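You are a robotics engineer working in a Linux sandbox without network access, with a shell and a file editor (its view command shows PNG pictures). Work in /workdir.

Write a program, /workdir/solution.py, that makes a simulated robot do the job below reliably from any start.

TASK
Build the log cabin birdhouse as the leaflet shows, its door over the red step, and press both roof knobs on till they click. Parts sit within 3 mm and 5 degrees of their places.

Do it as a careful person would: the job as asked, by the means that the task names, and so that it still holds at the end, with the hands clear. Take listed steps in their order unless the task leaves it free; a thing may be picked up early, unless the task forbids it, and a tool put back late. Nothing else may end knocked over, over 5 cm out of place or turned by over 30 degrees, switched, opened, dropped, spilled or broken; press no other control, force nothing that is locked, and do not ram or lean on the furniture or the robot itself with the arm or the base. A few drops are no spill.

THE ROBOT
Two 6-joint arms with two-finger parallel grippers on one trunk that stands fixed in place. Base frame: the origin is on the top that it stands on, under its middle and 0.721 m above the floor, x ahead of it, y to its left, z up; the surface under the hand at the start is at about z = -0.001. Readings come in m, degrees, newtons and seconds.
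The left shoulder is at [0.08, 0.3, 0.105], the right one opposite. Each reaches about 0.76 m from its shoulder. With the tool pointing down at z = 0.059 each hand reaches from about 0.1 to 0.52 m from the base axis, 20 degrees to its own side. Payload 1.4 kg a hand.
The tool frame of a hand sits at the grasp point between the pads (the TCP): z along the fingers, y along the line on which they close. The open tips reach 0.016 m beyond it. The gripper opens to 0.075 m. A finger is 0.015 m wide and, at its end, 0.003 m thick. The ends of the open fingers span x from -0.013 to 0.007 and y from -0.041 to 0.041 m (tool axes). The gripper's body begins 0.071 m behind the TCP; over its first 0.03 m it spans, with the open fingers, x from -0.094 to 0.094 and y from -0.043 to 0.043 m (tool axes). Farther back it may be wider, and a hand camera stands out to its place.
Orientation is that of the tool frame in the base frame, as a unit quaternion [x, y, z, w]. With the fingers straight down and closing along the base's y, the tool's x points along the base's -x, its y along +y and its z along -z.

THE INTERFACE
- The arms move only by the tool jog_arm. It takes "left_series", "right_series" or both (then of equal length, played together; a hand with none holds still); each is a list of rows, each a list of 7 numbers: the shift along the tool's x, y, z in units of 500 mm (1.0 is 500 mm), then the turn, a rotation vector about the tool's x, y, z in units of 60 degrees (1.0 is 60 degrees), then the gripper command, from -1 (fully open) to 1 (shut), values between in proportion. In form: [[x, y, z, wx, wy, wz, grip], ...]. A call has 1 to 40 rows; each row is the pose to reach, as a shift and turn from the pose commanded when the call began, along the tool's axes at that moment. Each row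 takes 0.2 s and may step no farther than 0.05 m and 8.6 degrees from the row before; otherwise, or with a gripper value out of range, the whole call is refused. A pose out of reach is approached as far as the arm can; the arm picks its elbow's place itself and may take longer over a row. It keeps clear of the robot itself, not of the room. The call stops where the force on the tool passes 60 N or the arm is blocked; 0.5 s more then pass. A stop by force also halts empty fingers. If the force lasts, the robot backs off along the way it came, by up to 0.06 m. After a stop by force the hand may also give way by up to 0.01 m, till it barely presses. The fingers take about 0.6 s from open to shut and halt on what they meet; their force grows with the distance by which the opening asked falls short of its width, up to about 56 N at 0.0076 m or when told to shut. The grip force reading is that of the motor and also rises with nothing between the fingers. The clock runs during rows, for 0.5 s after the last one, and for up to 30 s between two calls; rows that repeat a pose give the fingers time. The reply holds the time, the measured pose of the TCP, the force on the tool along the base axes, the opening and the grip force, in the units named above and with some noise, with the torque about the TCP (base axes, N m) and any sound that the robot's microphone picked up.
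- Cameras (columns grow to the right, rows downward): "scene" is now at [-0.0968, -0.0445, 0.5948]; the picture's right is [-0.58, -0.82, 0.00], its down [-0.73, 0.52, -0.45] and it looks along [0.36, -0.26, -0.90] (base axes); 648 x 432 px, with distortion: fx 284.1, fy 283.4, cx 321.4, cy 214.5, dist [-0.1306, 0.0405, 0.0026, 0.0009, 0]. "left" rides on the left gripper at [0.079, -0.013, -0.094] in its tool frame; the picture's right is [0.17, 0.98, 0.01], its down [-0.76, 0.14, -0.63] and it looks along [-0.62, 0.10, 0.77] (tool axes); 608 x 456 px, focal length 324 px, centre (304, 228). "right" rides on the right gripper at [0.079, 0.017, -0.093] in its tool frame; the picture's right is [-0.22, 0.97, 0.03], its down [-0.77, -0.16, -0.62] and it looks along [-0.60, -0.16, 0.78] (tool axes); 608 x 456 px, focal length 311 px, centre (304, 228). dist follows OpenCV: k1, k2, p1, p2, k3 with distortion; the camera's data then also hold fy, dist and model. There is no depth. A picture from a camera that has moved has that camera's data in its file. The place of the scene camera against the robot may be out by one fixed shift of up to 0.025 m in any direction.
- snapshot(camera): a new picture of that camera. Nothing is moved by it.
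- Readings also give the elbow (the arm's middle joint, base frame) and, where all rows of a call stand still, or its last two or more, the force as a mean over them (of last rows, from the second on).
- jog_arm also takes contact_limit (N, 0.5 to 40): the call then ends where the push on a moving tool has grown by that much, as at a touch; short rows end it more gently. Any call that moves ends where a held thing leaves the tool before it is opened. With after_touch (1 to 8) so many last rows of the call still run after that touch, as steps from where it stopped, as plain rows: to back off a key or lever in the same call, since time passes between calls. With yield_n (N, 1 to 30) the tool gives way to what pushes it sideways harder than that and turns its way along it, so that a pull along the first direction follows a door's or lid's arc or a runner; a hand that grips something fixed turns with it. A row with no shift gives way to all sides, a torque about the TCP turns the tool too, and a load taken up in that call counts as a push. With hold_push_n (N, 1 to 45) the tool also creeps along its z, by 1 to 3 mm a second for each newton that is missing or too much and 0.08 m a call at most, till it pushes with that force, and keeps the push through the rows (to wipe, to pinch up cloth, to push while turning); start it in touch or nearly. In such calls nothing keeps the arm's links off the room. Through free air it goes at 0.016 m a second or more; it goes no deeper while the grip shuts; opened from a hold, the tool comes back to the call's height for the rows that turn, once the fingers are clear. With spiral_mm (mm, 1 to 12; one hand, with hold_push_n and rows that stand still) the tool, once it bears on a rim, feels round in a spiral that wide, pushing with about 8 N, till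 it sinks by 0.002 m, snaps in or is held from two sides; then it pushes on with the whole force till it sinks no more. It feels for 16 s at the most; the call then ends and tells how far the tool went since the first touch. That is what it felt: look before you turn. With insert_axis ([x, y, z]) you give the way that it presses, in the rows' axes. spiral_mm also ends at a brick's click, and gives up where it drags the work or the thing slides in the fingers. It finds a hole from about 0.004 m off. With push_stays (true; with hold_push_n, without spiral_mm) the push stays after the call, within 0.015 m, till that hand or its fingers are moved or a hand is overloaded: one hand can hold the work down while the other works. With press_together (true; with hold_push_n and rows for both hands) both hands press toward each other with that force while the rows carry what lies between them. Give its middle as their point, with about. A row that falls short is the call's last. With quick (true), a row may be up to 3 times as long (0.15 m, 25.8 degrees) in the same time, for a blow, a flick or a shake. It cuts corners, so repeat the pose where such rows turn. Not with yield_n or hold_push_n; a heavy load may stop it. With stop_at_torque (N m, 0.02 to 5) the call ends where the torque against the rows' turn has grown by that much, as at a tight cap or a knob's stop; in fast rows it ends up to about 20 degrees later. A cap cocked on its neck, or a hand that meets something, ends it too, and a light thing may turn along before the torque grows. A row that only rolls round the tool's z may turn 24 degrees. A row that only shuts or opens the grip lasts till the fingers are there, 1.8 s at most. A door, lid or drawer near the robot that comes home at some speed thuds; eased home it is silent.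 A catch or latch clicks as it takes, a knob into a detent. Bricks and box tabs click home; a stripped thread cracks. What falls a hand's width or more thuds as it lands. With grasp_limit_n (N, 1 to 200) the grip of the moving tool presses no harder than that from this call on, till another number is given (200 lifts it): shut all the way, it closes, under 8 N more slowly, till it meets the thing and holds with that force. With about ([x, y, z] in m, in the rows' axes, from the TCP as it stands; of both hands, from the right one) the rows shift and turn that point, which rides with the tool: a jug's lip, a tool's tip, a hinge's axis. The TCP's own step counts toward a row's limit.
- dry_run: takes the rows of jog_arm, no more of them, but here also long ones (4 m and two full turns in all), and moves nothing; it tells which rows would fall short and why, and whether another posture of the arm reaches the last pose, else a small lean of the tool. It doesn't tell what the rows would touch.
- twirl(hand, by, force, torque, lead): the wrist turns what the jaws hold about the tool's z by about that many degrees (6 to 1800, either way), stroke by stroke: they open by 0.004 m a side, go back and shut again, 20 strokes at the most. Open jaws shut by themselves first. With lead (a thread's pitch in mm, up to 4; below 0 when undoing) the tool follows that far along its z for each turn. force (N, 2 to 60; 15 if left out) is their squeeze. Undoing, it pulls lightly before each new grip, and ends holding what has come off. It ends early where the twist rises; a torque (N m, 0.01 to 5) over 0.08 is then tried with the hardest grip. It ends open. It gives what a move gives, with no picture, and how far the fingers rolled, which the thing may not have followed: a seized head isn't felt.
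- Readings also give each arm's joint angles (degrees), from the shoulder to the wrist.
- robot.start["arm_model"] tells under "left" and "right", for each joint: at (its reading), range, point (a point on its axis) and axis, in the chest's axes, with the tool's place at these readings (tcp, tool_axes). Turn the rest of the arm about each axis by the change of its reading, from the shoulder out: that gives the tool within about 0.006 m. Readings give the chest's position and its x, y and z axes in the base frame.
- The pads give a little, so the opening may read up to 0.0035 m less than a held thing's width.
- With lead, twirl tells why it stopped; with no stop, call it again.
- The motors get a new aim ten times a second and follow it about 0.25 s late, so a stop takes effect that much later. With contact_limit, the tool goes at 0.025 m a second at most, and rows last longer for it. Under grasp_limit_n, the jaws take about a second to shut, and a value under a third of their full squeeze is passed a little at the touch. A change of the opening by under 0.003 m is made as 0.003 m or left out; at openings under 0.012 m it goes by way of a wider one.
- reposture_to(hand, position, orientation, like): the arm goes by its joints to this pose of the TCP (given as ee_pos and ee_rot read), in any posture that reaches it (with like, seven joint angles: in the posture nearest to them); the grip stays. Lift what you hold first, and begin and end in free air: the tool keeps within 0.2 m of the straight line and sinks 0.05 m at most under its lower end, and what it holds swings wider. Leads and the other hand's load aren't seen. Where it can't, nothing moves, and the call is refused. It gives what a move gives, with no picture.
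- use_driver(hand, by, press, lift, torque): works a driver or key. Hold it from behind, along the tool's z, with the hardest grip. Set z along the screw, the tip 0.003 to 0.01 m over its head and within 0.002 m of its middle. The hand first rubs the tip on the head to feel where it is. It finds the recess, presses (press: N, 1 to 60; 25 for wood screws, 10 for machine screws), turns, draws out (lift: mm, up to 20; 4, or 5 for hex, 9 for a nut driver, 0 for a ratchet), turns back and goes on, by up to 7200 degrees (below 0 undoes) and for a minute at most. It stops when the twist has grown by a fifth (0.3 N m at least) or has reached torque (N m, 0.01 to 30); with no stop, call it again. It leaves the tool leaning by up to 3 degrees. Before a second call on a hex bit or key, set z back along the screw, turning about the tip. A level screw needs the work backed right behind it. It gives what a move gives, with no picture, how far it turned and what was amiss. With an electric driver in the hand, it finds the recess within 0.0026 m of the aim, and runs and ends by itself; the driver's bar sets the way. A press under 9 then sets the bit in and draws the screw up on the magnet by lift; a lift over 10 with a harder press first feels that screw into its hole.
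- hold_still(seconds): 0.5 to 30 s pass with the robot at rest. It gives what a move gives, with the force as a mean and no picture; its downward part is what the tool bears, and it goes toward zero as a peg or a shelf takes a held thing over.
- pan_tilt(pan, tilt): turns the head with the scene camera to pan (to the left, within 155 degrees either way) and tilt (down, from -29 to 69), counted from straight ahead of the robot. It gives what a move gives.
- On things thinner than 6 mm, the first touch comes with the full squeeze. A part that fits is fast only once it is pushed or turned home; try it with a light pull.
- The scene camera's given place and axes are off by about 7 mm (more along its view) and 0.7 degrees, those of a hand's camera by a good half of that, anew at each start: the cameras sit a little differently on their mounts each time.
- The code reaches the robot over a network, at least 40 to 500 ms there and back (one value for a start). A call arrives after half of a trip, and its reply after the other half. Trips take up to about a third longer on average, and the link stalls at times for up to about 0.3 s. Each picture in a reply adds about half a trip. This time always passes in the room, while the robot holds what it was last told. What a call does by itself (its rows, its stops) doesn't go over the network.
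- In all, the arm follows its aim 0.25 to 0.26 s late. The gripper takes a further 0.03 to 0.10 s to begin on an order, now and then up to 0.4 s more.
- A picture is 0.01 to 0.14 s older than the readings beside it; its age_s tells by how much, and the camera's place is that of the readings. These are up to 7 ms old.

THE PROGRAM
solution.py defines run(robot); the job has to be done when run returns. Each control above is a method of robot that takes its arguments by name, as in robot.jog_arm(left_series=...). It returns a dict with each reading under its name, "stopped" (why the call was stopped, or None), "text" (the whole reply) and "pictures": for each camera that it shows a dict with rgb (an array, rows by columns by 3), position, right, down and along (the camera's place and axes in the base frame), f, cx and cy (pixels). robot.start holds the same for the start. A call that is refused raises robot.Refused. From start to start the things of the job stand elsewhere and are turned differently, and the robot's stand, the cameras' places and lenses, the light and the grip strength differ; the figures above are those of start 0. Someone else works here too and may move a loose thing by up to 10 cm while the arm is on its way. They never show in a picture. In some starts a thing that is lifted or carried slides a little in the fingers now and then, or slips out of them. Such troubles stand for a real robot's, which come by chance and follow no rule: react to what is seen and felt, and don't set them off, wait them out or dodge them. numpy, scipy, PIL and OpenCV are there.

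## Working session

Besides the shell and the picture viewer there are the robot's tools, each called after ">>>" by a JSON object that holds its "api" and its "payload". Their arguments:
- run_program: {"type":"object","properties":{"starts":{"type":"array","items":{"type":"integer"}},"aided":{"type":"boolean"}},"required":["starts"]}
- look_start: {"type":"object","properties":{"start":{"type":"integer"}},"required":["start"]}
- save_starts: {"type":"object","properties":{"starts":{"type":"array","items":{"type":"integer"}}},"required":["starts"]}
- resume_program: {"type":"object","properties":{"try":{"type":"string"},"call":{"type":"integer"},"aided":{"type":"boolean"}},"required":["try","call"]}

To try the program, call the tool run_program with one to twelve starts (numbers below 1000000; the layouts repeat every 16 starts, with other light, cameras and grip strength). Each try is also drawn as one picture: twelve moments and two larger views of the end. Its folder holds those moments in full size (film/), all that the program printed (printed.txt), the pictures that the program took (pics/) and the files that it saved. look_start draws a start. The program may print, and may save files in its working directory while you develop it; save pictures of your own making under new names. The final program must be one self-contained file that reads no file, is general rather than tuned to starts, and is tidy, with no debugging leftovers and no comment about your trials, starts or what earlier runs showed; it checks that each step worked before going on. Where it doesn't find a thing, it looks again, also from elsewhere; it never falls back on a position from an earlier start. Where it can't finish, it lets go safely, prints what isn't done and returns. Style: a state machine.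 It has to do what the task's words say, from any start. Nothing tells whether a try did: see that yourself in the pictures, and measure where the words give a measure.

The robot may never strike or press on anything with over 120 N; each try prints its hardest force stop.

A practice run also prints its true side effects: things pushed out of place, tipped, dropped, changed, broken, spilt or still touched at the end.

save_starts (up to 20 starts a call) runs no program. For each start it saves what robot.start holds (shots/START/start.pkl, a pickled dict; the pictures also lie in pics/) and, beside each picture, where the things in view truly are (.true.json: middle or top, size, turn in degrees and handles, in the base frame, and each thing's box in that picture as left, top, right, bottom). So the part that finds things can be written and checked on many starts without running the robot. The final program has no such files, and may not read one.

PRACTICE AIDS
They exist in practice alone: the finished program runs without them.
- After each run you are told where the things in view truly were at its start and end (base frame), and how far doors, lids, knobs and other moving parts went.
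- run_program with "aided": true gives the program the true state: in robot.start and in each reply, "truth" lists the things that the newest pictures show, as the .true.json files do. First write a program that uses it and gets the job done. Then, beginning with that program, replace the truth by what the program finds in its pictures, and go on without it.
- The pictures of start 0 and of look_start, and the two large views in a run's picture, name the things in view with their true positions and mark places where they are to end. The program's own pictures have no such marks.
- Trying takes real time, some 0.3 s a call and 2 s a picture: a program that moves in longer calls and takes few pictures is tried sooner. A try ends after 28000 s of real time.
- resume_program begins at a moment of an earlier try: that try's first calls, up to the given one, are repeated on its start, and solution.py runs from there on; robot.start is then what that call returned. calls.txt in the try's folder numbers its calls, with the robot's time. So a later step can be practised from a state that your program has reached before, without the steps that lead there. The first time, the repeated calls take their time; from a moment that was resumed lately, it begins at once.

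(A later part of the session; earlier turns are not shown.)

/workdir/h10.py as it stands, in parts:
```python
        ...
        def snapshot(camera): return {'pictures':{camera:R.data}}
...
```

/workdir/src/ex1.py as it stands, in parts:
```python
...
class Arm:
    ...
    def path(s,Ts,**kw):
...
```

>>> {"api": "run_program", "payload": {"starts": [163,164,165,166,167,168,169,170,171,172,173,174]}}

```text
start 163: the program ran to its end; ended at 1326 s after 877 calls; force stops 0; side effects: none; picture: runs/038_start163/film.png
truly, at the start (base frame, m): birdhouse floor middle [0.334, -0.283, 0.012], turned 83.0 degrees; long log middle [0.355, -0.756, 0.015], turned -8.0 degrees; long log middle [0.359, -0.704, 0.015], turned -3.0 degrees; short log middle [0.433, -0.134, 0.015], turned -7.0 degrees; short log middle [0.437, -0.072, 0.015], turned -3.0 degrees; long log middle [0.373, -0.638, 0.015], turned -13.0 degrees; long log middle [0.373, -0.602, 0.015], turned 168.0 degrees; short log middle [0.448, -0.021, 0.015], turned 3.0 degrees; short log middle [0.444, 0.021, 0.015], turned -1.0 degrees; long log middle [0.386, -0.551, 0.015], turned -13.0 degrees; long log middle [0.375, -0.511, 0.015], turned -11.0 degrees; short log middle [0.428, 0.07, 0.015], turned 8.0 degrees; short log middle [0.426, 0.133, 0.015], turned -1.0 degrees; door gable middle [0.322, -0.062, 0.053], turned -107.0 degrees; plain gable middle [0.242, -0.059, 0.053], turned -89.0 degrees; birdhouse roof middle [0.173, -0.68, 0.042], turned 81.0 degrees
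truly, at the end (base frame, m): birdhouse floor middle [0.344, -0.41, 0.012], turned 76.0 degrees; long log middle [0.285, -0.394, 0.045], turned 75.0 degrees; short log middle [0.313, -0.462, 0.035], turned -15.0 degrees; short log middle [0.314, -0.462, 0.075], turned -15.0 degrees; long log middle [0.285, -0.394, 0.065], turned 75.0 degrees; short log middle [0.344, -0.35, 0.035], turned -15.0 degrees; short log middle [0.312, -0.462, 0.055], turned -16.0 degrees; long log middle [0.285, -0.395, 0.025], turned 75.0 degrees; long log middle [0.372, -0.418, 0.025], turned 75.0 degrees; short log middle [0.344, -0.35, 0.055], turned -16.0 degrees; short log middle [0.343, -0.35, 0.075], turned -15.0 degrees; plain gable middle [0.285, -0.394, 0.122], turned 75.0 degrees; birdhouse roof middle [0.329, -0.406, 0.12], turned 75.0 degrees; roof knob middle [0.372, -0.417, 0.17], turned -84.0 degrees; roof knob middle [0.285, -0.394, 0.17], turned 142.0 degrees; roof tray middle [0.283, -0.653, 0.006], turned 76.0 degrees
find_house: the house can't be found
seat: the arm fell short
seat: the gable doesn't go in
The birdhouse is built and both knobs have clicked.

start 164: the program ran to its end; ended at 991 s after 696 calls; force stops 0; side effects: none; picture: runs/038_start164/film.png
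truly, at the start (base frame, m): birdhouse floor middle [0.25, -0.458, 0.009], turned -29.0 degrees; long log middle [0.059, -0.859, 0.012], turned -28.0 degrees; long log middle [0.096, -0.808, 0.012], turned -29.0 degrees; short log middle [0.382, -0.352, 0.012], turned -37.0 degrees; short log middle [0.418, -0.317, 0.012], turned -31.0 degrees; long log middle [0.12, -0.765, 0.012], turned -28.0 degrees; long log middle [0.126, -0.717, 0.012], turned -19.0 degrees; short log middle [0.429, -0.26, 0.012], turned -46.0 degrees; short log middle [0.471, -0.224, 0.012], turned -30.0 degrees; long log middle [0.146, -0.664, 0.012], turned -23.0 degrees; long log middle [0.192, -0.628, 0.012], turned -26.0 degrees; short log middle [0.509, -0.195, 0.012], turned -27.0 degrees; short log middle [0.524, -0.14, 0.012], turned -34.0 degrees; door gable middle [0.324, -0.208, 0.05], turned -140.0 degrees; plain gable middle [0.262, -0.174, 0.05], turned 48.0 degrees; birdhouse roof middle [-0.115, -0.617, 0.038], turned -19.0 degrees
truly, at the end (base frame, m): birdhouse floor middle [0.25, -0.458, 0.009], turned -29.0 degrees; long log middle [0.279, -0.405, 0.042], turned 151.0 degrees; short log middle [0.207, -0.416, 0.032], turned -119.0 degrees; short log middle [0.308, -0.472, 0.032], turned -119.0 degrees; long log middle [0.279, -0.405, 0.022], turned -29.0 degrees; short log middle [0.309, -0.472, 0.052], turned -119.0 degrees; short log middle [0.207, -0.416, 0.052], turned -119.0 degrees; long log middle [0.28, -0.405, 0.061], turned -29.0 degrees; short log middle [0.309, -0.472, 0.071], turned -119.0 degrees; birdhouse roof middle [0.258, -0.444, 0.117], turned -29.0 degrees; roof knob middle [0.236, -0.484, 0.167], turned -38.0 degrees; roof knob middle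 [0.28, -0.405, 0.167], turned 111.0 degrees; roof tray middle [0.052, -0.699, 0.002], turned 61.0 degrees; gable tray middle [0.388, -0.205, 0.002], turned 54.0 degrees
The birdhouse is built and both knobs have clicked.

start 165: the program ran to its end; ended at 1063 s after 743 calls; force stops 0; side effects: none; picture: runs/038_start165/film.png
truly, at the start (base frame, m): birdhouse floor middle [0.357, -0.211, 0.009], turned 89.0 degrees; long log middle [0.448, -0.628, 0.012], turned 11.0 degrees; long log middle [0.442, -0.565, 0.012], turned 7.0 degrees; short log middle [0.408, -0.021, 0.012], turned 6.0 degrees; short log middle [0.397, 0.027, 0.012], turned -3.0 degrees; long log middle [0.428, -0.523, 0.012], turned 12.0 degrees; long log middle [0.419, -0.475, 0.012], turned 19.0 degrees; short log middle [0.394, 0.069, 0.012], turned -3.0 degrees; short log middle [0.396, 0.125, 0.012], turned 6.0 degrees; long log middle [0.395, -0.434, 0.012], turned 20.0 degrees; long log middle [0.388, -0.382, 0.012], turned -166.0 degrees; short log middle [0.402, 0.175, 0.012], turned 7.0 degrees; short log middle [0.406, 0.224, 0.012], turned -177.0 degrees; door gable middle [0.292, 0.062, 0.05], turned -97.0 degrees; plain gable middle [0.223, 0.049, 0.05], turned -99.0 degrees; birdhouse roof middle [0.256, -0.611, 0.039], turned 99.0 degrees
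truly, at the end (base frame, m): birdhouse floor middle [0.357, -0.211, 0.009], turned 89.0 degrees; long log middle [0.297, -0.21, 0.062], turned 89.0 degrees; long log middle [0.386, -0.211, 0.042], turned 89.0 degrees; short log middle [0.34, -0.269, 0.032], turned -1.0 degrees; short log middle [0.342, -0.152, 0.032], turned -1.0 degrees; long log middle [0.387, -0.212, 0.062], turned 89.0 degrees; long log middle [0.296, -0.21, 0.042], turned 89.0 degrees; short log middle [0.343, -0.153, 0.072], turned -1.0 degrees; short log middle [0.34, -0.269, 0.052], turned -1.0 degrees; long log middle [0.295, -0.21, 0.022], turned 89.0 degrees; long log middle [0.386, -0.212, 0.022], turned -91.0 degrees; short log middle [0.341, -0.269, 0.072], turned -1.0 degrees; short log middle [0.343, -0.153, 0.052], turned 179.0 degrees; plain gable middle [0.297, -0.21, 0.12], turned -91.0 degrees; birdhouse roof middle [0.341, -0.212, 0.117], turned 89.0 degrees; roof knob middle [0.297, -0.21, 0.167], turned -159.0 degrees
The birdhouse is built and both knobs have clicked.

start 166: the program ran to its end; ended at 1484 s after 961 calls; force stops 0; side effects: none; picture: runs/038_start166/film.png
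truly, at the start (base frame, m): birdhouse floor middle [0.272, -0.216, 0.011], turned 105.0 degrees; long log middle [0.384, -0.647, 0.014], turned -8.0 degrees; long log middle [0.395, -0.595, 0.014], turned -2.0 degrees; short log middle [0.358, -0.046, 0.014], turned 6.0 degrees; short log middle [0.355, 0.006, 0.014], turned 179.0 degrees; long log middle [0.384, -0.555, 0.014], turned -3.0 degrees; long log middle [0.396, -0.519, 0.014], turned -5.0 degrees; short log middle [0.372, 0.062, 0.014], turned 12.0 degrees; short log middle [0.355, 0.12, 0.014], turned 2.0 degrees; long log middle [0.405, -0.471, 0.014], turned 1.0 degrees; long log middle [0.378, -0.427, 0.014], turned 3.0 degrees; short log middle [0.354, 0.158, 0.014], turned 5.0 degrees; short log middle [0.334, 0.196, 0.014], turned 0.0 degrees; door gable middle [0.176, 0.009, 0.052], turned -92.0 degrees; plain gable middle [0.25, 0.026, 0.052], turned -86.0 degrees; birdhouse roof middle [0.15, -0.547, 0.04], turned 12.0 degrees
truly, at the end (base frame, m): birdhouse floor middle [0.273, -0.216, 0.011], turned 105.0 degrees; long log middle [0.214, -0.233, 0.063], turned 104.0 degrees; short log middle [0.272, -0.277, 0.034], turned 15.0 degrees; short log middle [0.242, -0.165, 0.034], turned -165.0 degrees; long log middle [0.214, -0.233, 0.044], turned 105.0 degrees; short log middle [0.272, -0.277, 0.054], turned 15.0 degrees; short log middle [0.242, -0.165, 0.054], turned 15.0 degrees; long log middle [0.213, -0.233, 0.024], turned 105.0 degrees; long log middle [0.3, -0.209, 0.024], turned 105.0 degrees; short log middle [0.272, -0.278, 0.073], turned 14.0 degrees; short log middle [0.243, -0.165, 0.073], turned 15.0 degrees; plain gable middle [0.214, -0.232, 0.121], turned -76.0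 degrees; birdhouse roof middle [0.257, -0.221, 0.119], turned 104.0 degrees; roof knob middle [0.214, -0.232, 0.168], turned -1.0 degrees; roof knob middle [0.302, -0.21, 0.168], turned -80.0 degrees; roof tray middle [0.305, -0.531, 0.004], turned 88.0 degrees
The birdhouse is built and both knobs have clicked.

start 167: the program ran to its end; ended at 1164 s after 717 calls; force stops 0; side effects: none; picture: runs/038_start167/film.png
truly, at the start (base frame, m): birdhouse floor middle [0.268, -0.261, 0.007], turned 174.0 degrees; long log middle [0.314, -0.706, 0.01], turned -179.0 degrees; long log middle [0.313, -0.657, 0.01], turned 2.0 degrees; short log middle [0.408, -0.088, 0.01], turned -3.0 degrees; short log middle [0.41, -0.039, 0.01], turned -2.0 degrees; long log middle [0.311, -0.608, 0.01], turned 3.0 degrees; long log middle [0.295, -0.55, 0.01], turned 14.0 degrees; short log middle [0.423, 0.016, 0.01], turned 18.0 degrees; short log middle [0.403, 0.062, 0.01], turned -176.0 degrees; long log middle [0.3, -0.496, 0.01], turned 2.0 degrees; long log middle [0.307, -0.462, 0.01], turned 3.0 degrees; short log middle [0.412, 0.104, 0.01], turned -2.0 degrees; short log middle [0.423, 0.153, 0.01], turned 1.0 degrees; door gable middle [0.27, 0.004, 0.048], turned -85.0 degrees; plain gable middle [0.209, -0.008, 0.048], turned -92.0 degrees; birdhouse roof middle [0.063, -0.559, 0.036], turned 159.0 degrees
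truly, at the end (base frame, m): birdhouse floor middle [0.268, -0.261, 0.007], turned 174.0 degrees; long log middle [0.262, -0.322, 0.039], turned -6.0 degrees; short log middle [0.324, -0.283, 0.03], turned 84.0 degrees; short log middle [0.209, -0.271, 0.03], turned 84.0 degrees; long log middle [0.271, -0.232, 0.039], turned -6.0 degrees; long log middle [0.272, -0.232, 0.059], turned -6.0 degrees; short log middle [0.324, -0.283, 0.049], turned 84.0 degrees; short log middle [0.209, -0.271, 0.049], turned -96.0 degrees; long log middle [0.262, -0.322, 0.02], turned -6.0 degrees; long log middle [0.271, -0.233, 0.02], turned -6.0 degrees; short log middle [0.325, -0.282, 0.069], turned 84.0 degrees; short log middle [0.209, -0.271, 0.069], turned 84.0 degrees; birdhouse roof middle [0.267, -0.277, 0.115], turned -6.0 degrees; roof knob middle [0.271, -0.231, 0.164], turned -117.0 degrees; roof knob middle [0.262, -0.321, 0.164], turned 156.0 degrees; roof tray middle [0.219, -0.587, 0.0], turned 92.0 degrees
The birdhouse is built and both knobs have clicked.

start 168: the program ran to its end; ended at 918 s after 703 calls; force stops 0; side effects: none; picture: runs/038_start168/film.png
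truly, at the start (base frame, m): birdhouse floor middle [0.259, -0.23, 0.007], turned 97.0 degrees; long log middle [0.423, -0.656, 0.009], turned -156.0 degrees; long log middle [0.404, -0.616, 0.009], turned 24.0 degrees; short log middle [0.332, -0.032, 0.009], turned 0.0 degrees; short log middle [0.3, 0.004, 0.009], turned 180.0 degrees; long log middle [0.39, -0.57, 0.009], turned 14.0 degrees; long log middle [0.38, -0.527, 0.009], turned 12.0 degrees; short log middle [0.323, 0.059, 0.009], turned 1.0 degrees; short log middle [0.313, 0.098, 0.009], turned 7.0 degrees; long log middle [0.369, -0.469, 0.009], turned -166.0 degrees; long log middle [0.347, -0.426, 0.009], turned 6.0 degrees; short log middle [0.291, 0.147, 0.009], turned 5.0 degrees; short log middle [0.284, 0.185, 0.009], turned 4.0 degrees; door gable middle [0.123, -0.003, 0.048], turned -82.0 degrees; plain gable middle [0.2, -0.004, 0.048], turned -79.0 degrees; birdhouse roof middle [0.117, -0.612, 0.036], turned 151.0 degrees
truly, at the end (base frame, m): birdhouse floor middle [0.259, -0.23, 0.007], turned 97.0 degrees; long log middle [0.199, -0.238, 0.059], turned 97.0 degrees; short log middle [0.251, -0.289, 0.029], turned 7.0 degrees; short log middle [0.237, -0.174, 0.069], turned -173.0 degrees; long log middle [0.199, -0.238, 0.039], turned 97.0 degrees; short log middle [0.237, -0.174, 0.029], turned 7.0 degrees; short log middle [0.236, -0.174, 0.049], turned 8.0 degrees; long log middle [0.199, -0.237, 0.02], turned -83.0 degrees; short log middle [0.251, -0.29, 0.049], turned -173.0 degrees; short log middle [0.25, -0.289, 0.069], turned -173.0 degrees; plain gable middle [0.199, -0.236, 0.117], turned -83.0 degrees; birdhouse roof middle [0.242, -0.231, 0.115], turned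 -83.0 degrees; roof knob middle [0.288, -0.226, 0.164], turned -15.0 degrees; roof knob middle [0.199, -0.236, 0.164], turned 167.0 degrees; roof tray middle [0.301, -0.565, 0.0], turned 106.0 degrees
The birdhouse is built and both knobs have clicked.

start 169: the program ran to its end; ended at 899 s after 703 calls; force stops 0; side effects: none; picture: runs/038_start169/film.png
truly, at the start (base frame, m): birdhouse floor middle [0.282, -0.273, 0.011], turned -91.0 degrees; long log middle [0.278, -0.715, 0.014], turned 2.0 degrees; long log middle [0.288, -0.653, 0.014], turned -14.0 degrees; short log middle [0.378, -0.117, 0.014], turned -3.0 degrees; short log middle [0.37, -0.074, 0.014], turned 3.0 degrees; long log middle [0.295, -0.614, 0.014], turned -10.0 degrees; long log middle [0.301, -0.575, 0.014], turned -5.0 degrees; short log middle [0.39, -0.028, 0.014], turned -3.0 degrees; short log middle [0.367, 0.03, 0.014], turned -14.0 degrees; long log middle [0.304, -0.526, 0.014], turned -4.0 degrees; long log middle [0.286, -0.466, 0.014], turned -6.0 degrees; short log middle [0.377, 0.073, 0.014], turned -11.0 degrees; short log middle [0.379, 0.132, 0.014], turned -10.0 degrees; door gable middle [0.181, -0.028, 0.052], turned -87.0 degrees; plain gable middle [0.259, -0.048, 0.052], turned 99.0 degrees; birdhouse roof middle [0.073, -0.59, 0.04], turned -19.0 degrees
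truly, at the end (base frame, m): birdhouse floor middle [0.282, -0.273, 0.011], turned -91.0 degrees; long log middle [0.252, -0.272, 0.063], turned 88.0 degrees; short log middle [0.3, -0.215, 0.034], turned -2.0 degrees; short log middle [0.299, -0.215, 0.073], turned -1.0 degrees; long log middle [0.253, -0.272, 0.044], turned 89.0 degrees; short log middle [0.297, -0.331, 0.034], turned -2.0 degrees; short log middle [0.299, -0.215, 0.053], turned -1.0 degrees; long log middle [0.343, -0.275, 0.024], turned 89.0 degrees; long log middle [0.253, -0.272, 0.024], turned 89.0 degrees; short log middle [0.296, -0.331, 0.053], turned 179.0 degrees; short log middle [0.295, -0.331, 0.073], turned 178.0 degrees; door gable middle [0.252, -0.272, 0.121], turned -92.0 degrees; birdhouse roof middle [0.296, -0.274, 0.119], turned 89.0 degrees; roof knob middle [0.252, -0.272, 0.168], turned -79.0 degrees; roof knob middle [0.342, -0.274, 0.168], turned 64.0 degrees; roof tray middle [0.207, -0.592, 0.004], turned 86.0 degrees
grasp: the fingers missed the long log
The birdhouse is built and both knobs have clicked.

start 170: the program ran to its end; ended at 1023 s after 693 calls; force stops 0; side effects: none; picture: runs/038_start170/film.png
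truly, at the start (base frame, m): birdhouse floor middle [0.257, -0.248, 0.011], turned -13.0 degrees; long log middle [0.311, -0.688, 0.014], turned -175.0 degrees; long log middle [0.314, -0.63, 0.014], turned 8.0 degrees; short log middle [0.376, -0.071, 0.014], turned -4.0 degrees; short log middle [0.374, -0.024, 0.014], turned 6.0 degrees; long log middle [0.319, -0.589, 0.014], turned 5.0 degrees; long log middle [0.299, -0.541, 0.014], turned -5.0 degrees; short log middle [0.38, 0.025, 0.014], turned -169.0 degrees; short log middle [0.378, 0.083, 0.014], turned -2.0 degrees; long log middle [0.296, -0.501, 0.014], turned -3.0 degrees; long log middle [0.314, -0.452, 0.014], turned -172.0 degrees; short log middle [0.367, 0.123, 0.014], turned 2.0 degrees; short log middle [0.355, 0.177, 0.014], turned 1.0 degrees; door gable middle [0.158, 0.021, 0.052], turned 90.0 degrees; plain gable middle [0.227, 0.018, 0.052], turned 78.0 degrees; birdhouse roof middle [0.075, -0.571, 0.041], turned 28.0 degrees
truly, at the end (base frame, m): birdhouse floor middle [0.257, -0.249, 0.011], turned -13.0 degrees; short log middle [0.317, -0.246, 0.034], turned 77.0 degrees; long log middle [0.27, -0.189, 0.044], turned -13.0 degrees; long log middle [0.25, -0.277, 0.044], turned -13.0 degrees; short log middle [0.204, -0.22, 0.034], turned -103.0 degrees; short log middle [0.317, -0.245, 0.054], turned 78.0 degrees; long log middle [0.251, -0.277, 0.024], turned -13.0 degrees; long log middle [0.27, -0.189, 0.024], turned 167.0 degrees; short log middle [0.316, -0.245, 0.074], turned -102.0 degrees; birdhouse roof middle [0.259, -0.234, 0.119], turned 168.0 degrees; roof knob middle [0.251, -0.277, 0.169], turned 58.0 degrees; roof knob middle [0.269, -0.189, 0.169],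 turned 47.0 degrees; roof tray middle [0.225, -0.572, 0.005], turned 94.0 degrees
The birdhouse is built and both knobs have clicked.

start 171: the program ran to its end; ended at 1124 s after 702 calls; force stops 0; side effects: none; picture: runs/038_start171/film.png
truly, at the start (base frame, m): birdhouse floor middle [0.376, -0.276, 0.011], turned 93.0 degrees; long log middle [0.414, -0.703, 0.014], turned 1.0 degrees; long log middle [0.4, -0.653, 0.014], turned -2.0 degrees; short log middle [0.436, -0.074, 0.014], turned -9.0 degrees; short log middle [0.407, -0.018, 0.014], turned 8.0 degrees; long log middle [0.397, -0.607, 0.014], turned 2.0 degrees; long log middle [0.409, -0.557, 0.014], turned 1.0 degrees; short log middle [0.434, 0.024, 0.014], turned 3.0 degrees; short log middle [0.419, 0.07, 0.014], turned 6.0 degrees; long log middle [0.413, -0.517, 0.014], turned -4.0 degrees; long log middle [0.394, -0.457, 0.014], turned 10.0 degrees; short log middle [0.426, 0.111, 0.014], turned 9.0 degrees; short log middle [0.437, 0.166, 0.014], turned -5.0 degrees; door gable middle [0.243, -0.015, 0.052], turned -98.0 degrees; plain gable middle [0.286, -0.016, 0.052], turned 81.0 degrees; birdhouse roof middle [0.186, -0.612, 0.041], turned 176.0 degrees
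truly, at the end (base frame, m): birdhouse floor middle [0.376, -0.276, 0.011], turned 93.0 degrees; long log middle [0.316, -0.278, 0.064], turned 92.0 degrees; short log middle [0.362, -0.335, 0.034], turned 3.0 degrees; short log middle [0.358, -0.218, 0.074], turned 2.0 degrees; long log middle [0.315, -0.279, 0.044], turned 92.0 degrees; short log middle [0.357, -0.219, 0.034], turned 3.0 degrees; short log middle [0.363, -0.335, 0.054], turned 2.0 degrees; long log middle [0.315, -0.28, 0.024], turned 93.0 degrees; short log middle [0.358, -0.219, 0.054], turned 3.0 degrees; short log middle [0.362, -0.334, 0.074], turned 2.0 degrees; plain gable middle [0.315, -0.278, 0.122], turned 93.0 degrees; birdhouse roof middle [0.36, -0.276, 0.119], turned -88.0 degrees; roof knob middle [0.315, -0.278, 0.169], turned 144.0 degrees; roof knob middle [0.406, -0.274, 0.169], turned 26.0 degrees; roof tray middle [0.318, -0.585, 0.005], turned 92.0 degrees
The birdhouse is built and both knobs have clicked.

start 172: the program ran to its end; ended at 1043 s after 726 calls; force stops 0; side effects: none; picture: runs/038_start172/film.png
truly, at the start (base frame, m): birdhouse floor middle [0.322, -0.202, 0.01], turned 171.0 degrees; long log middle [0.393, -0.623, 0.013], turned -4.0 degrees; long log middle [0.398, -0.583, 0.013], turned -7.0 degrees; short log middle [0.417, -0.058, 0.013], turned -13.0 degrees; short log middle [0.413, -0.004, 0.013], turned 5.0 degrees; long log middle [0.397, -0.491, 0.013], turned -19.0 degrees; short log middle [0.418, 0.045, 0.013], turned -1.0 degrees; short log middle [0.423, 0.103, 0.013], turned -7.0 degrees; long log middle [0.404, -0.434, 0.013], turned 179.0 degrees; long log middle [0.406, -0.379, 0.013],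 turned -2.0 degrees; short log middle [0.427, 0.142, 0.013], turned -6.0 degrees; short log middle [0.427, 0.18, 0.013], turned -2.0 degrees; door gable middle [0.289, 0.032, 0.051], turned -96.0 degrees; plain gable middle [0.219, 0.051, 0.051], turned -102.0 degrees; birdhouse roof middle [0.121, -0.52, 0.04], turned 34.0 degrees; roof knob middle [0.313, 0.183, 0.013], turned -96.0 degrees
truly, at the end (base frame, m): birdhouse floor middle [0.322, -0.202, 0.01], turned 171.0 degrees; short log middle [0.377, -0.227, 0.033], turned 81.0 degrees; short log middle [0.262, -0.208, 0.033], turned 81.0 degrees; long log middle [0.312, -0.262, 0.043], turned -9.0 degrees; long log middle [0.326, -0.173, 0.023], turned -9.0 degrees; short log middle [0.377, -0.227, 0.053], turned 81.0 degrees; short log middle [0.377, -0.227, 0.073], turned 81.0 degrees; long log middle [0.327, -0.173, 0.043], turned 171.0 degrees; long log middle [0.313, -0.262, 0.023], turned -9.0 degrees; short log middle [0.263, -0.208, 0.073], turned 81.0 degrees; birdhouse roof middle [0.32, -0.218, 0.118], turned 171.0 degrees; roof knob middle [0.312, -0.262, 0.168], turned -164.0 degrees; roof knob middle [0.327, -0.173, 0.168], turned -177.0 degrees; roof tray middle [0.308, -0.496, 0.004], turned 87.0 degrees
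The birdhouse is built and both knobs have clicked.

start 173: the program ran to its end; ended at 1171 s after 720 calls; force stops 0; side effects: none; picture: runs/038_start173/film.png
truly, at the start (base frame, m): birdhouse floor middle [0.398, -0.323, 0.009], turned -12.0 degrees; long log middle [0.271, -0.775, 0.012], turned -13.0 degrees; long log middle [0.275, -0.738, 0.012], turned -13.0 degrees; short log middle [0.483, -0.179, 0.012], turned -2.0 degrees; short log middle [0.482, -0.125, 0.012], turned -8.0 degrees; long log middle [0.303, -0.689, 0.012], turned 158.0 degrees; long log middle [0.314, -0.643, 0.012], turned 160.0 degrees; short log middle [0.47, -0.083, 0.012], turned -9.0 degrees; short log middle [0.5, -0.036, 0.012], turned -4.0 degrees; long log middle [0.324, -0.602, 0.012], turned -25.0 degrees; long log middle [0.332, -0.551, 0.012], turned -33.0 degrees; short log middle [0.502, 0.028, 0.012], turned 159.0 degrees; short log middle [0.522, 0.075, 0.012], turned -11.0 degrees; door gable middle [0.361, -0.069, 0.05], turned -105.0 degrees; plain gable middle [0.286, -0.072, 0.05], turned -98.0 degrees; birdhouse roof middle [0.054, -0.628, 0.039], turned -25.0 degrees
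truly, at the end (base frame, m): birdhouse floor middle [0.398, -0.323, 0.009], turned -12.0 degrees; long log middle [0.412, -0.264, 0.062], turned 168.0 degrees; long log middle [0.394, -0.352, 0.062], turned -12.0 degrees; short log middle [0.346, -0.296, 0.032], turned 78.0 degrees; short log middle [0.46, -0.319, 0.032], turned 78.0 degrees; long log middle [0.412, -0.264, 0.042], turned 169.0 degrees; long log middle [0.394, -0.352, 0.042], turned 169.0 degrees; short log middle [0.346, -0.296, 0.052], turned 78.0 degrees; short log middle [0.46, -0.32, 0.052], turned 79.0 degrees; long log middle [0.411, -0.263, 0.022], turned -12.0 degrees; long log middle [0.393, -0.352, 0.022], turned -12.0 degrees; short log middle [0.346, -0.296, 0.072], turned 78.0 degrees; short log middle [0.46, -0.32, 0.072], turned 78.0 degrees; door gable middle [0.393, -0.352, 0.12], turned 168.0 degrees; birdhouse roof middle [0.402, -0.308, 0.117], turned 168.0 degrees; roof knob middle [0.412, -0.264, 0.167], turned -167.0 degrees
carry: stopped in row 6 (right hand): the held thing left the tool; the commanded pose is now the measured one
The birdhouse is built and both knobs have clicked.

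start 174: the program ran to its end; ended at 932 s after 775 calls; force stops 0; side effects: none; picture: runs/038_start174/film.png
truly, at the start (base frame, m): birdhouse floor middle [0.329, -0.191, 0.004], turned 115.0 degrees; long log middle [0.542, -0.583, 0.007], turned 19.0 degrees; long log middle [0.521, -0.537, 0.007], turned 18.0 degrees; short log middle [0.407, 0.005, 0.007], turned 18.0 degrees; short log middle [0.391, 0.036, 0.007], turned 18.0 degrees; long log middle [0.506, -0.491, 0.007], turned -153.0 degrees; long log middle [0.49, -0.444, 0.007], turned 17.0 degrees; short log middle [0.37, 0.094, 0.007], turned 19.0 degrees; short log middle [0.363, 0.131, 0.007], turned 14.0 degrees; long log middle [0.479, -0.407, 0.007], turned 15.0 degrees; long log middle [0.449, -0.359, 0.007], turned 23.0 degrees; short log middle [0.322, 0.175, 0.007], turned 19.0 degrees; short log middle [0.337, 0.216, 0.007], turned 16.0 degrees; door gable middle [0.194, 0.013, 0.045], turned 102.0 degrees; plain gable middle [0.261, 0.038, 0.045], turned -75.0 degrees; birdhouse roof middle [0.324, -0.51, 0.036], turned -67.0 degrees
truly, at the end (base frame, m): birdhouse floor middle [0.329, -0.191, 0.004], turned 115.0 degrees; long log middle [0.275, -0.216, 0.056], turned -65.0 degrees; short log middle [0.34, -0.249, 0.027], turned 25.0 degrees; short log middle [0.289, -0.144, 0.027], turned 25.0 degrees; long log middle [0.356, -0.178, 0.037], turned 116.0 degrees; long log middle [0.274, -0.216, 0.017], turned -65.0 degrees; short log middle [0.291, -0.145, 0.046], turned 25.0 degrees; short log middle [0.34, -0.25, 0.046], turned 25.0 degrees; long log middle [0.274, -0.216, 0.037], turned -65.0 degrees; long log middle [0.355, -0.178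, 0.017], turned -65.0 degrees; short log middle [0.34, -0.25, 0.066], turned 25.0 degrees; short log middle [0.291, -0.145, 0.066], turned 25.0 degrees; plain gable middle [0.274, -0.217, 0.114], turned 115.0 degrees; birdhouse roof middle [0.314, -0.197, 0.112], turned -65.0 degrees; roof knob middle [0.356, -0.178, 0.161], turned 144.0 degrees; roof knob middle [0.274, -0.217, 0.161], turned 3.0 degrees
approach: a pose is out of reach
carry: stopped in row 5 (right hand): the held thing left the tool; the commanded pose is now the measured one
The birdhouse is built and both knobs have clicked.
```

```bash
cd /workdir && ls runs/038_start163 && ls runs/038_start163/film && cat runs/038_start163/printed.txt && wc -l runs/038_start163/calls.txt && ls runs/038_start163/pics | wc -l && diff solution.py final_b.py && echo same
```

```text
calls.txt
film
film.png
pics
printed.txt
solution.py
00_0s.png
01_35s.png
02_102s.png
03_154s.png
04_220s.png
05_305s.png
06_471s.png
07_650s.png
08_803s.png
09_942s.png
10_1160s.png
11_1326s.png
find_house: the house can't be found
seat: the arm fell short
seat: the gable doesn't go in
The birdhouse is built and both knobs have clicked.
877 runs/038_start163/calls.txt
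312
same
```

View /workdir/runs/038_start163/film.png

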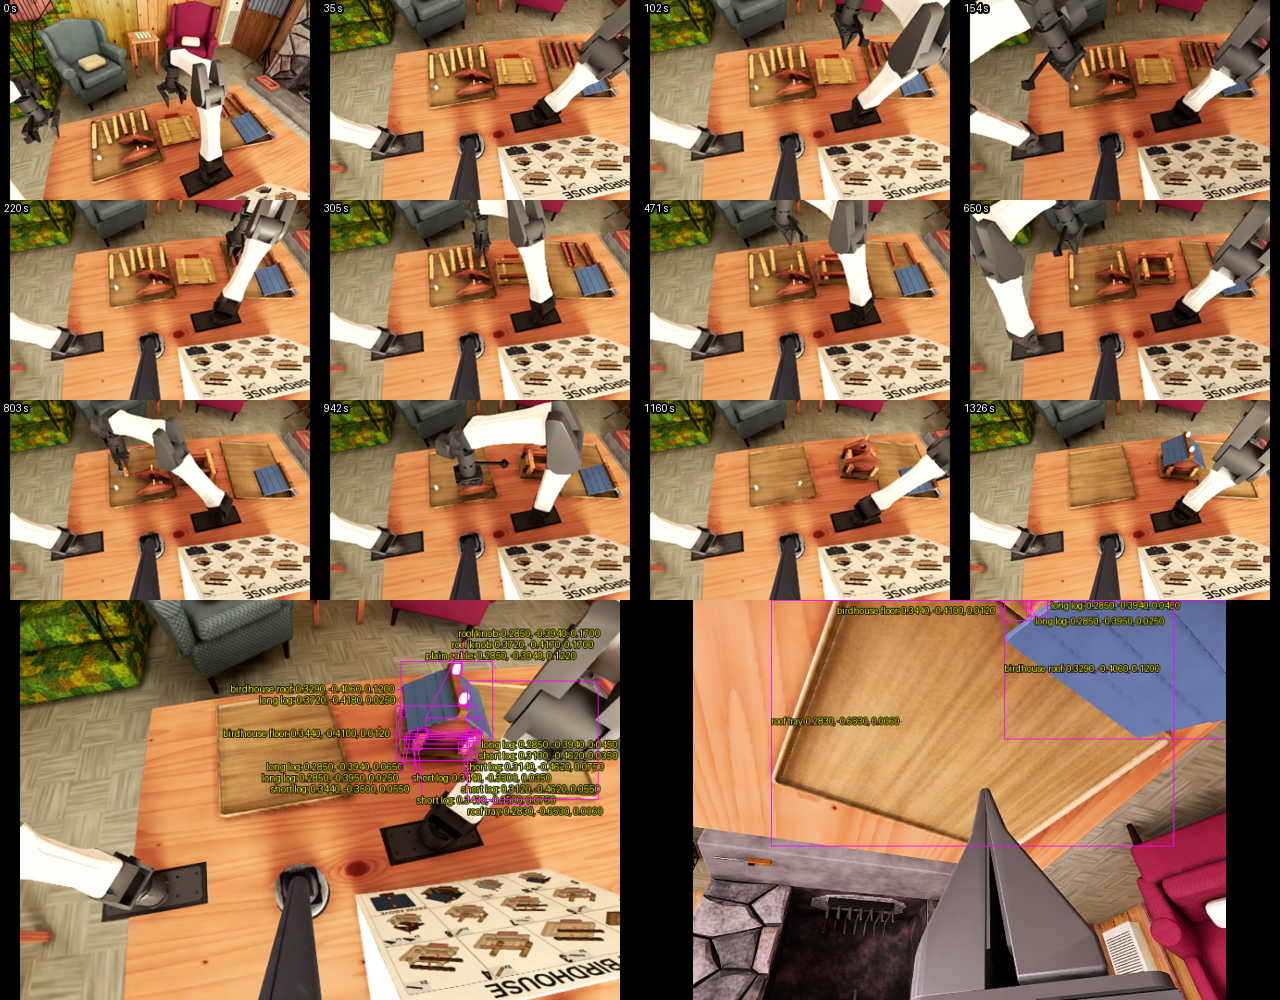

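```bash
cd /workdir && head -3 runs/038_start163/calls.txt | cut -c1-250; awk '{print}' runs/038_start163/calls.txt | cut -c1-140 | sed -n '520,700p' | head -190
```

```text
1 1.0 s reposture_to
2 2.7 s jog_arm
3 3.8 s reposture_to
520 782.0 s jog_arm
521 784.1 s jog_arm
522 784.4 s snapshot
523 785.2 s dry_run
524 789.5 s jog_arm
525 790.9 s jog_arm
526 791.2 s dry_run
527 796.1 s jog_arm
528 796.4 s snapshot
529 796.9 s dry_run
530 797.2 s dry_run
531 798.7 s jog_arm
532 800.2 s jog_arm
533 802.0 s jog_arm
534 803.5 s jog_arm
535 805.0 s jog_arm
536 805.4 s dry_run
537 809.3 s jog_arm
538 809.6 s snapshot
539 812.6 s jog_arm
540 813.6 s jog_arm
541 813.9 s snapshot
542 815.6 s jog_arm
543 816.5 s jog_arm
544 818.5 s jog_arm
545 818.7 s snapshot
546 820.5 s jog_arm
547 821.5 s jog_arm
548 822.8 s jog_arm
549 824.7 s jog_arm
550 825.0 s dry_run
551 826.5 s jog_arm
552 826.8 s snapshot
553 829.4 s jog_arm
554 829.7 s dry_run
555 833.0 s jog_arm
556 833.4 s snapshot
557 834.0 s dry_run
558 834.2 s dry_run
559 836.2 s jog_arm
560 837.1 s jog_arm
561 839.2 s jog_arm
562 840.2 s jog_arm
563 841.7 s jog_arm
564 843.4 s jog_arm
565 843.9 s dry_run
566 847.2 s jog_arm
567 848.7 s jog_arm
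568 848.9 s snapshot
569 850.2 s dry_run
570 854.1 s jog_arm
571 854.3 s snapshot
572 856.1 s dry_run
573 859.4 s jog_arm
574 859.6 s snapshot
575 861.9 s dry_run
576 867.4 s jog_arm
577 867.6 s snapshot
578 871.5 s jog_arm
579 871.9 s dry_run
580 878.0 s jog_arm
581 878.2 s snapshot
582 881.3 s dry_run
583 885.5 s jog_arm
584 885.7 s snapshot
585 887.6 s dry_run
586 890.9 s jog_arm
587 891.1 s snapshot
588 893.2 s dry_run
589 898.8 s jog_arm
590 899.0 s snapshot
591 901.7 s dry_run
592 904.4 s jog_arm
593 904.7 s snapshot
594 907.5 s jog_arm
595 908.5 s jog_arm
596 908.7 s snapshot
597 910.4 s jog_arm
598 911.3 s jog_arm
599 913.5 s jog_arm
600 913.7 s snapshot
601 915.5 s jog_arm
602 916.5 s jog_arm
603 918.0 s jog_arm
604 920.8 s jog_arm
605 921.1 s dry_run
606 922.6 s jog_arm
607 922.8 s snapshot
608 925.5 s jog_arm
609 925.9 s dry_run
610 932.2 s jog_arm
611 932.5 s snapshot
612 933.0 s dry_run
613 933.3 s dry_run
614 935.2 s jog_arm
615 936.2 s jog_arm
616 938.4 s jog_arm
617 939.9 s jog_arm
618 941.8 s jog_arm
619 942.5 s dry_run
620 951.2 s jog_arm
621 953.1 s jog_arm
622 953.4 s snapshot
623 956.4 s jog_arm
624 957.3 s jog_arm
625 957.5 s snapshot
626 960.0 s jog_arm
627 961.0 s jog_arm
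628 961.9 s jog_arm
629 962.9 s jog_arm
630 963.8 s jog_arm
631 964.8 s jog_arm
632 965.7 s jog_arm
633 966.6 s jog_arm
634 967.6 s jog_arm
635 970.1 s jog_arm
636 970.3 s snapshot
637 972.9 s jog_arm
638 973.8 s jog_arm
639 974.1 s snapshot
640 976.4 s jog_arm
641 977.9 s jog_arm
642 978.9 s jog_arm
643 980.5 s jog_arm
644 981.6 s reposture_to
645 983.3 s jog_arm
646 984.9 s jog_arm
647 985.3 s dry_run
648 986.9 s jog_arm
649 988.4 s jog_arm
650 988.6 s snapshot
651 991.3 s jog_arm
652 992.9 s jog_arm
653 994.4 s jog_arm
654 994.6 s snapshot
655 997.0 s jog_arm
656 997.9 s jog_arm
657 998.8 s jog_arm
658 999.8 s jog_arm
659 1000.7 s jog_arm
660 1001.6 s jog_arm
661 1004.1 s jog_arm
662 1004.4 s snapshot
663 1007.0 s jog_arm
664 1007.9 s jog_arm
665 1008.1 s snapshot
666 1009.9 s jog_arm
667 1010.8 s jog_arm
668 1011.7 s jog_arm
669 1012.7 s jog_arm
670 1013.6 s jog_arm
671 1015.5 s jog_arm
672 1015.7 s snapshot
673 1018.3 s jog_arm
674 1019.9 s jog_arm
675 1020.1 s snapshot
676 1021.8 s jog_arm
677 1022.8 s jog_arm
678 1023.7 s jog_arm
679 1024.7 s jog_arm
680 1025.6 s jog_arm
681 1026.5 s jog_arm
682 1027.5 s jog_arm
683 1029.6 s jog_arm
684 1029.8 s snapshot
685 1032.3 s jog_arm
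686 1033.9 s jog_arm
687 1035.8 s jog_arm
688 1036.4 s dry_run
689 1045.1 s jog_arm
690 1047.0 s jog_arm
691 1048.5 s jog_arm
692 1048.7 s snapshot
693 1050.7 s jog_arm
694 1051.6 s jog_arm
695 1052.8 s jog_arm
696 1055.3 s jog_arm
697 1057.2 s jog_arm
698 1060.4 s jog_arm
699 1061.9 s jog_arm
700 1062.2 s dry_run
```

```bash
cd /workdir && ls runs/038_start163/pics | grep png | tr '\n' ' '; cat runs/038_start163/pics/$(ls runs/038_start163/pics | grep json | tail -1)
```

```text
000_left.png 000_right.png 000_scene.png 012_scene.png 018_scene.png 021_right.png 025_right.png 029_right.png 032_right.png 036_right.png 040_right.png 044_right.png 048_right.png 052_right.png 056_right.png 060_right.png 064_right.png 069_right.png 073_right.png 080_left.png 084_left.png 088_left.png 092_left.png 095_left.png 101_right.png 106_right.png 107_right.png 119_right.png 123_right.png 133_right.png 140_right.png 144_right.png 156_right.png 160_right.png 165_right.png 174_right.png 178_right.png 190_right.png 193_right.png 202_right.png 210_right.png 215_right.png 229_right.png 233_right.png 242_right.png 250_right.png 254_right.png 268_right.png 271_right.png 279_right.png 288_right.png 293_right.png 304_right.png 308_right.png 312_right.png 318_right.png 322_right.png 327_right.png 331_right.png 341_right.png 345_right.png 353_right.png 359_right.png 363_right.png 380_right.png 383_right.png 394_right.png 402_right.png 406_right.png 416_right.png 423_right.png 424_right.png 428_right.png 441_right.png 445_right.png 449_right.png 458_right.png 462_right.png 468_left.png 471_left.png 476_right.png 477_right.png 481_right.png 493_right.png 496_right.png 503_right.png 509_right.png 513_right.png 525_right.png 528_right.png 529_right.png 536_right.png 545_right.png 552_left.png 563_left.png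 569_left.png 575_right.png 586_right.png 589_right.png 593_right.png 600_right.png 604_right.png 617_right.png 620_right.png 623_right.png 626_right.png 630_right.png 633_right.png 636_right.png 640_right.png 643_right.png 646_right.png 650_right.png 657_right.png 661_right.png 673_right.png 676_right.png 687_right.png 690_right.png 701_right.png 706_right.png 714_right.png 717_right.png 724_right.png 727_right.png 736_right.png 745_right.png 755_right.png 759_right.png 773_right.png 776_right.png 777_right.png 782_right.png 791_right.png 795_right.png 799_right.png 813_right.png 814_right.png 817_right.png 825_right.png 832_right.png 837_right.png 849_right.png 853_right.png 864_right.png 870_right.png 874_right.png 885_right.png 895_right.png 898_right.png 903_right.png 911_right.png 915_right.png 926_right.png 929_right.png 932_right.png {"position": [0.2943, -0.2851, 0.305], "right": [0.9085, -0.2772, 0.3127], "down": [-0.4163, -0.6659, 0.6191], "along": [0.0366, -0.6926, -0.7203], "f": 371.7, "cx": 304.0, "cy": 228.0, "age_s": 0.043}
```

```bash
cd /workdir && cat > sheet.py <<'E'
import sys,glob,os,cv2,numpy as np
d,a,b,out=sys.argv[1],int(sys.argv[2]),int(sys.argv[3]),sys.argv[4]
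cols=int(sys.argv[5]) if len(sys.argv)>5 else 4
fs=[f for f in sorted(glob.glob(d+'/pics/*.png'),key=lambda f:int(os.path.basename(f).split('_')[0])) if a<=int(os.path.basename(f).split('_')[0])<=b]
W=1280//cols;H=W*3//4
ims=[]
for f in fs:
    im=cv2.resize(cv2.imread(f),(W,H),interpolation=cv2.INTER_AREA)
    cv2.putText(im,os.path.basename(f)[:-4],(3,14),0,0.5,(0,0,0),3);cv2.putText(im,os.path.basename(f)[:-4],(3,14),0,0.5,(0,255,255),1)
    ims.append(im)
while len(ims)%cols: ims.append(np.zeros((H,W,3),np.uint8))
cv2.imwrite(out,np.vstack([np.hstack(ims[i:i+cols]) for i in range(0,len(ims),cols)]))
print(len(fs))
E
python sheet.py runs/038_start163 552 661 s163a.png 5
```

```text
22
```

View /workdir/s163a.png

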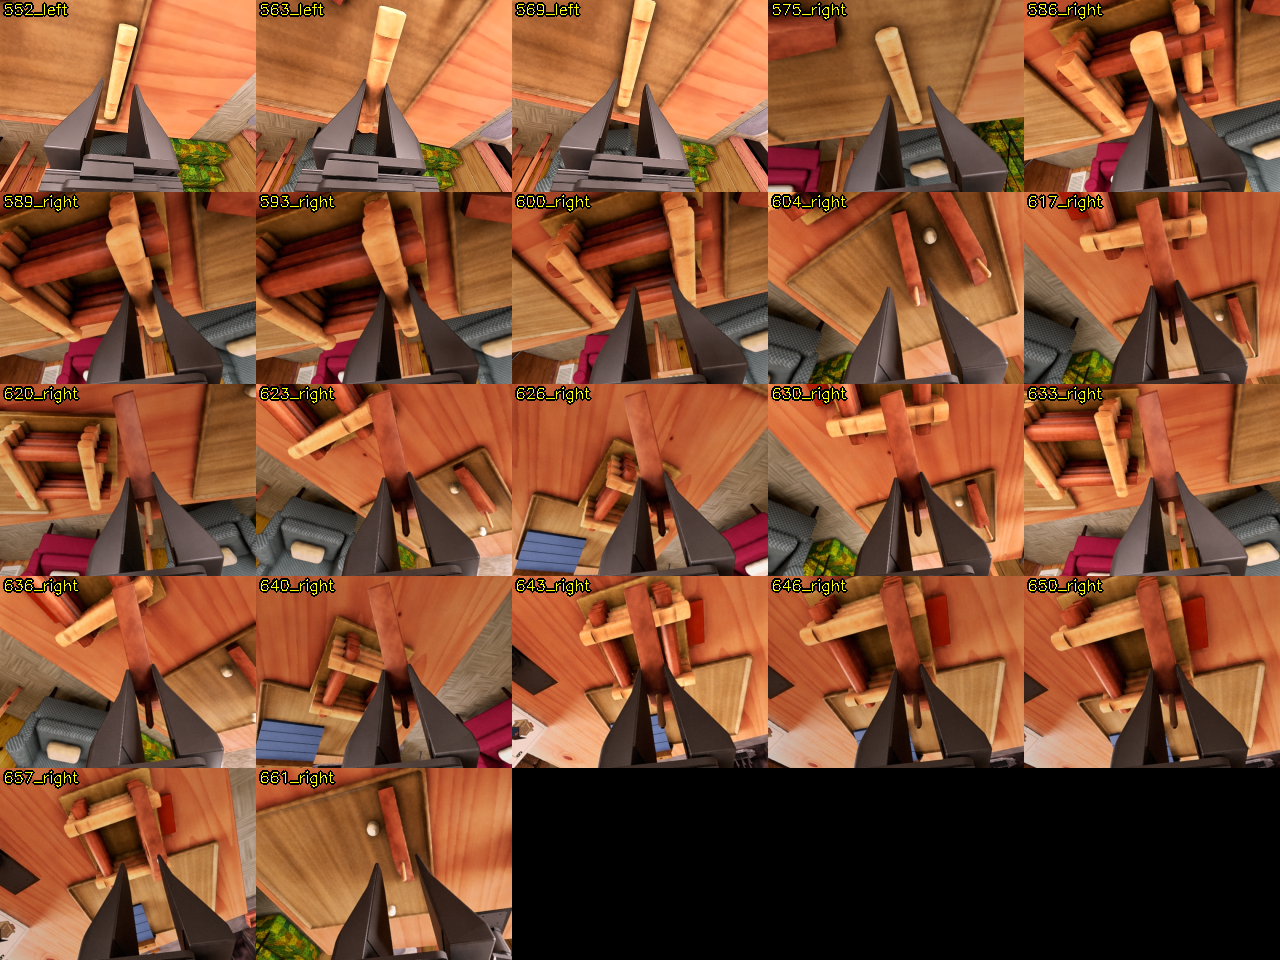

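```bash
cd /workdir && cat > solution.py <<'E'
def run(robot):
    s = robot.start
    print({k: s[k] for k in s if k in ("t", "right_ee_pos", "right_ee_rot", "right_elbow", "right_joint angles", "left_ee_pos", "left_elbow", "right_force")})
    r = robot.snapshot(camera="scene")
    for th in r.get("truth", []) or []:
        t = str(th)
        if "floor" in t or "tray" in t or "gable" in t:
            print(t[:200])
E
```

```text
(no output)
```

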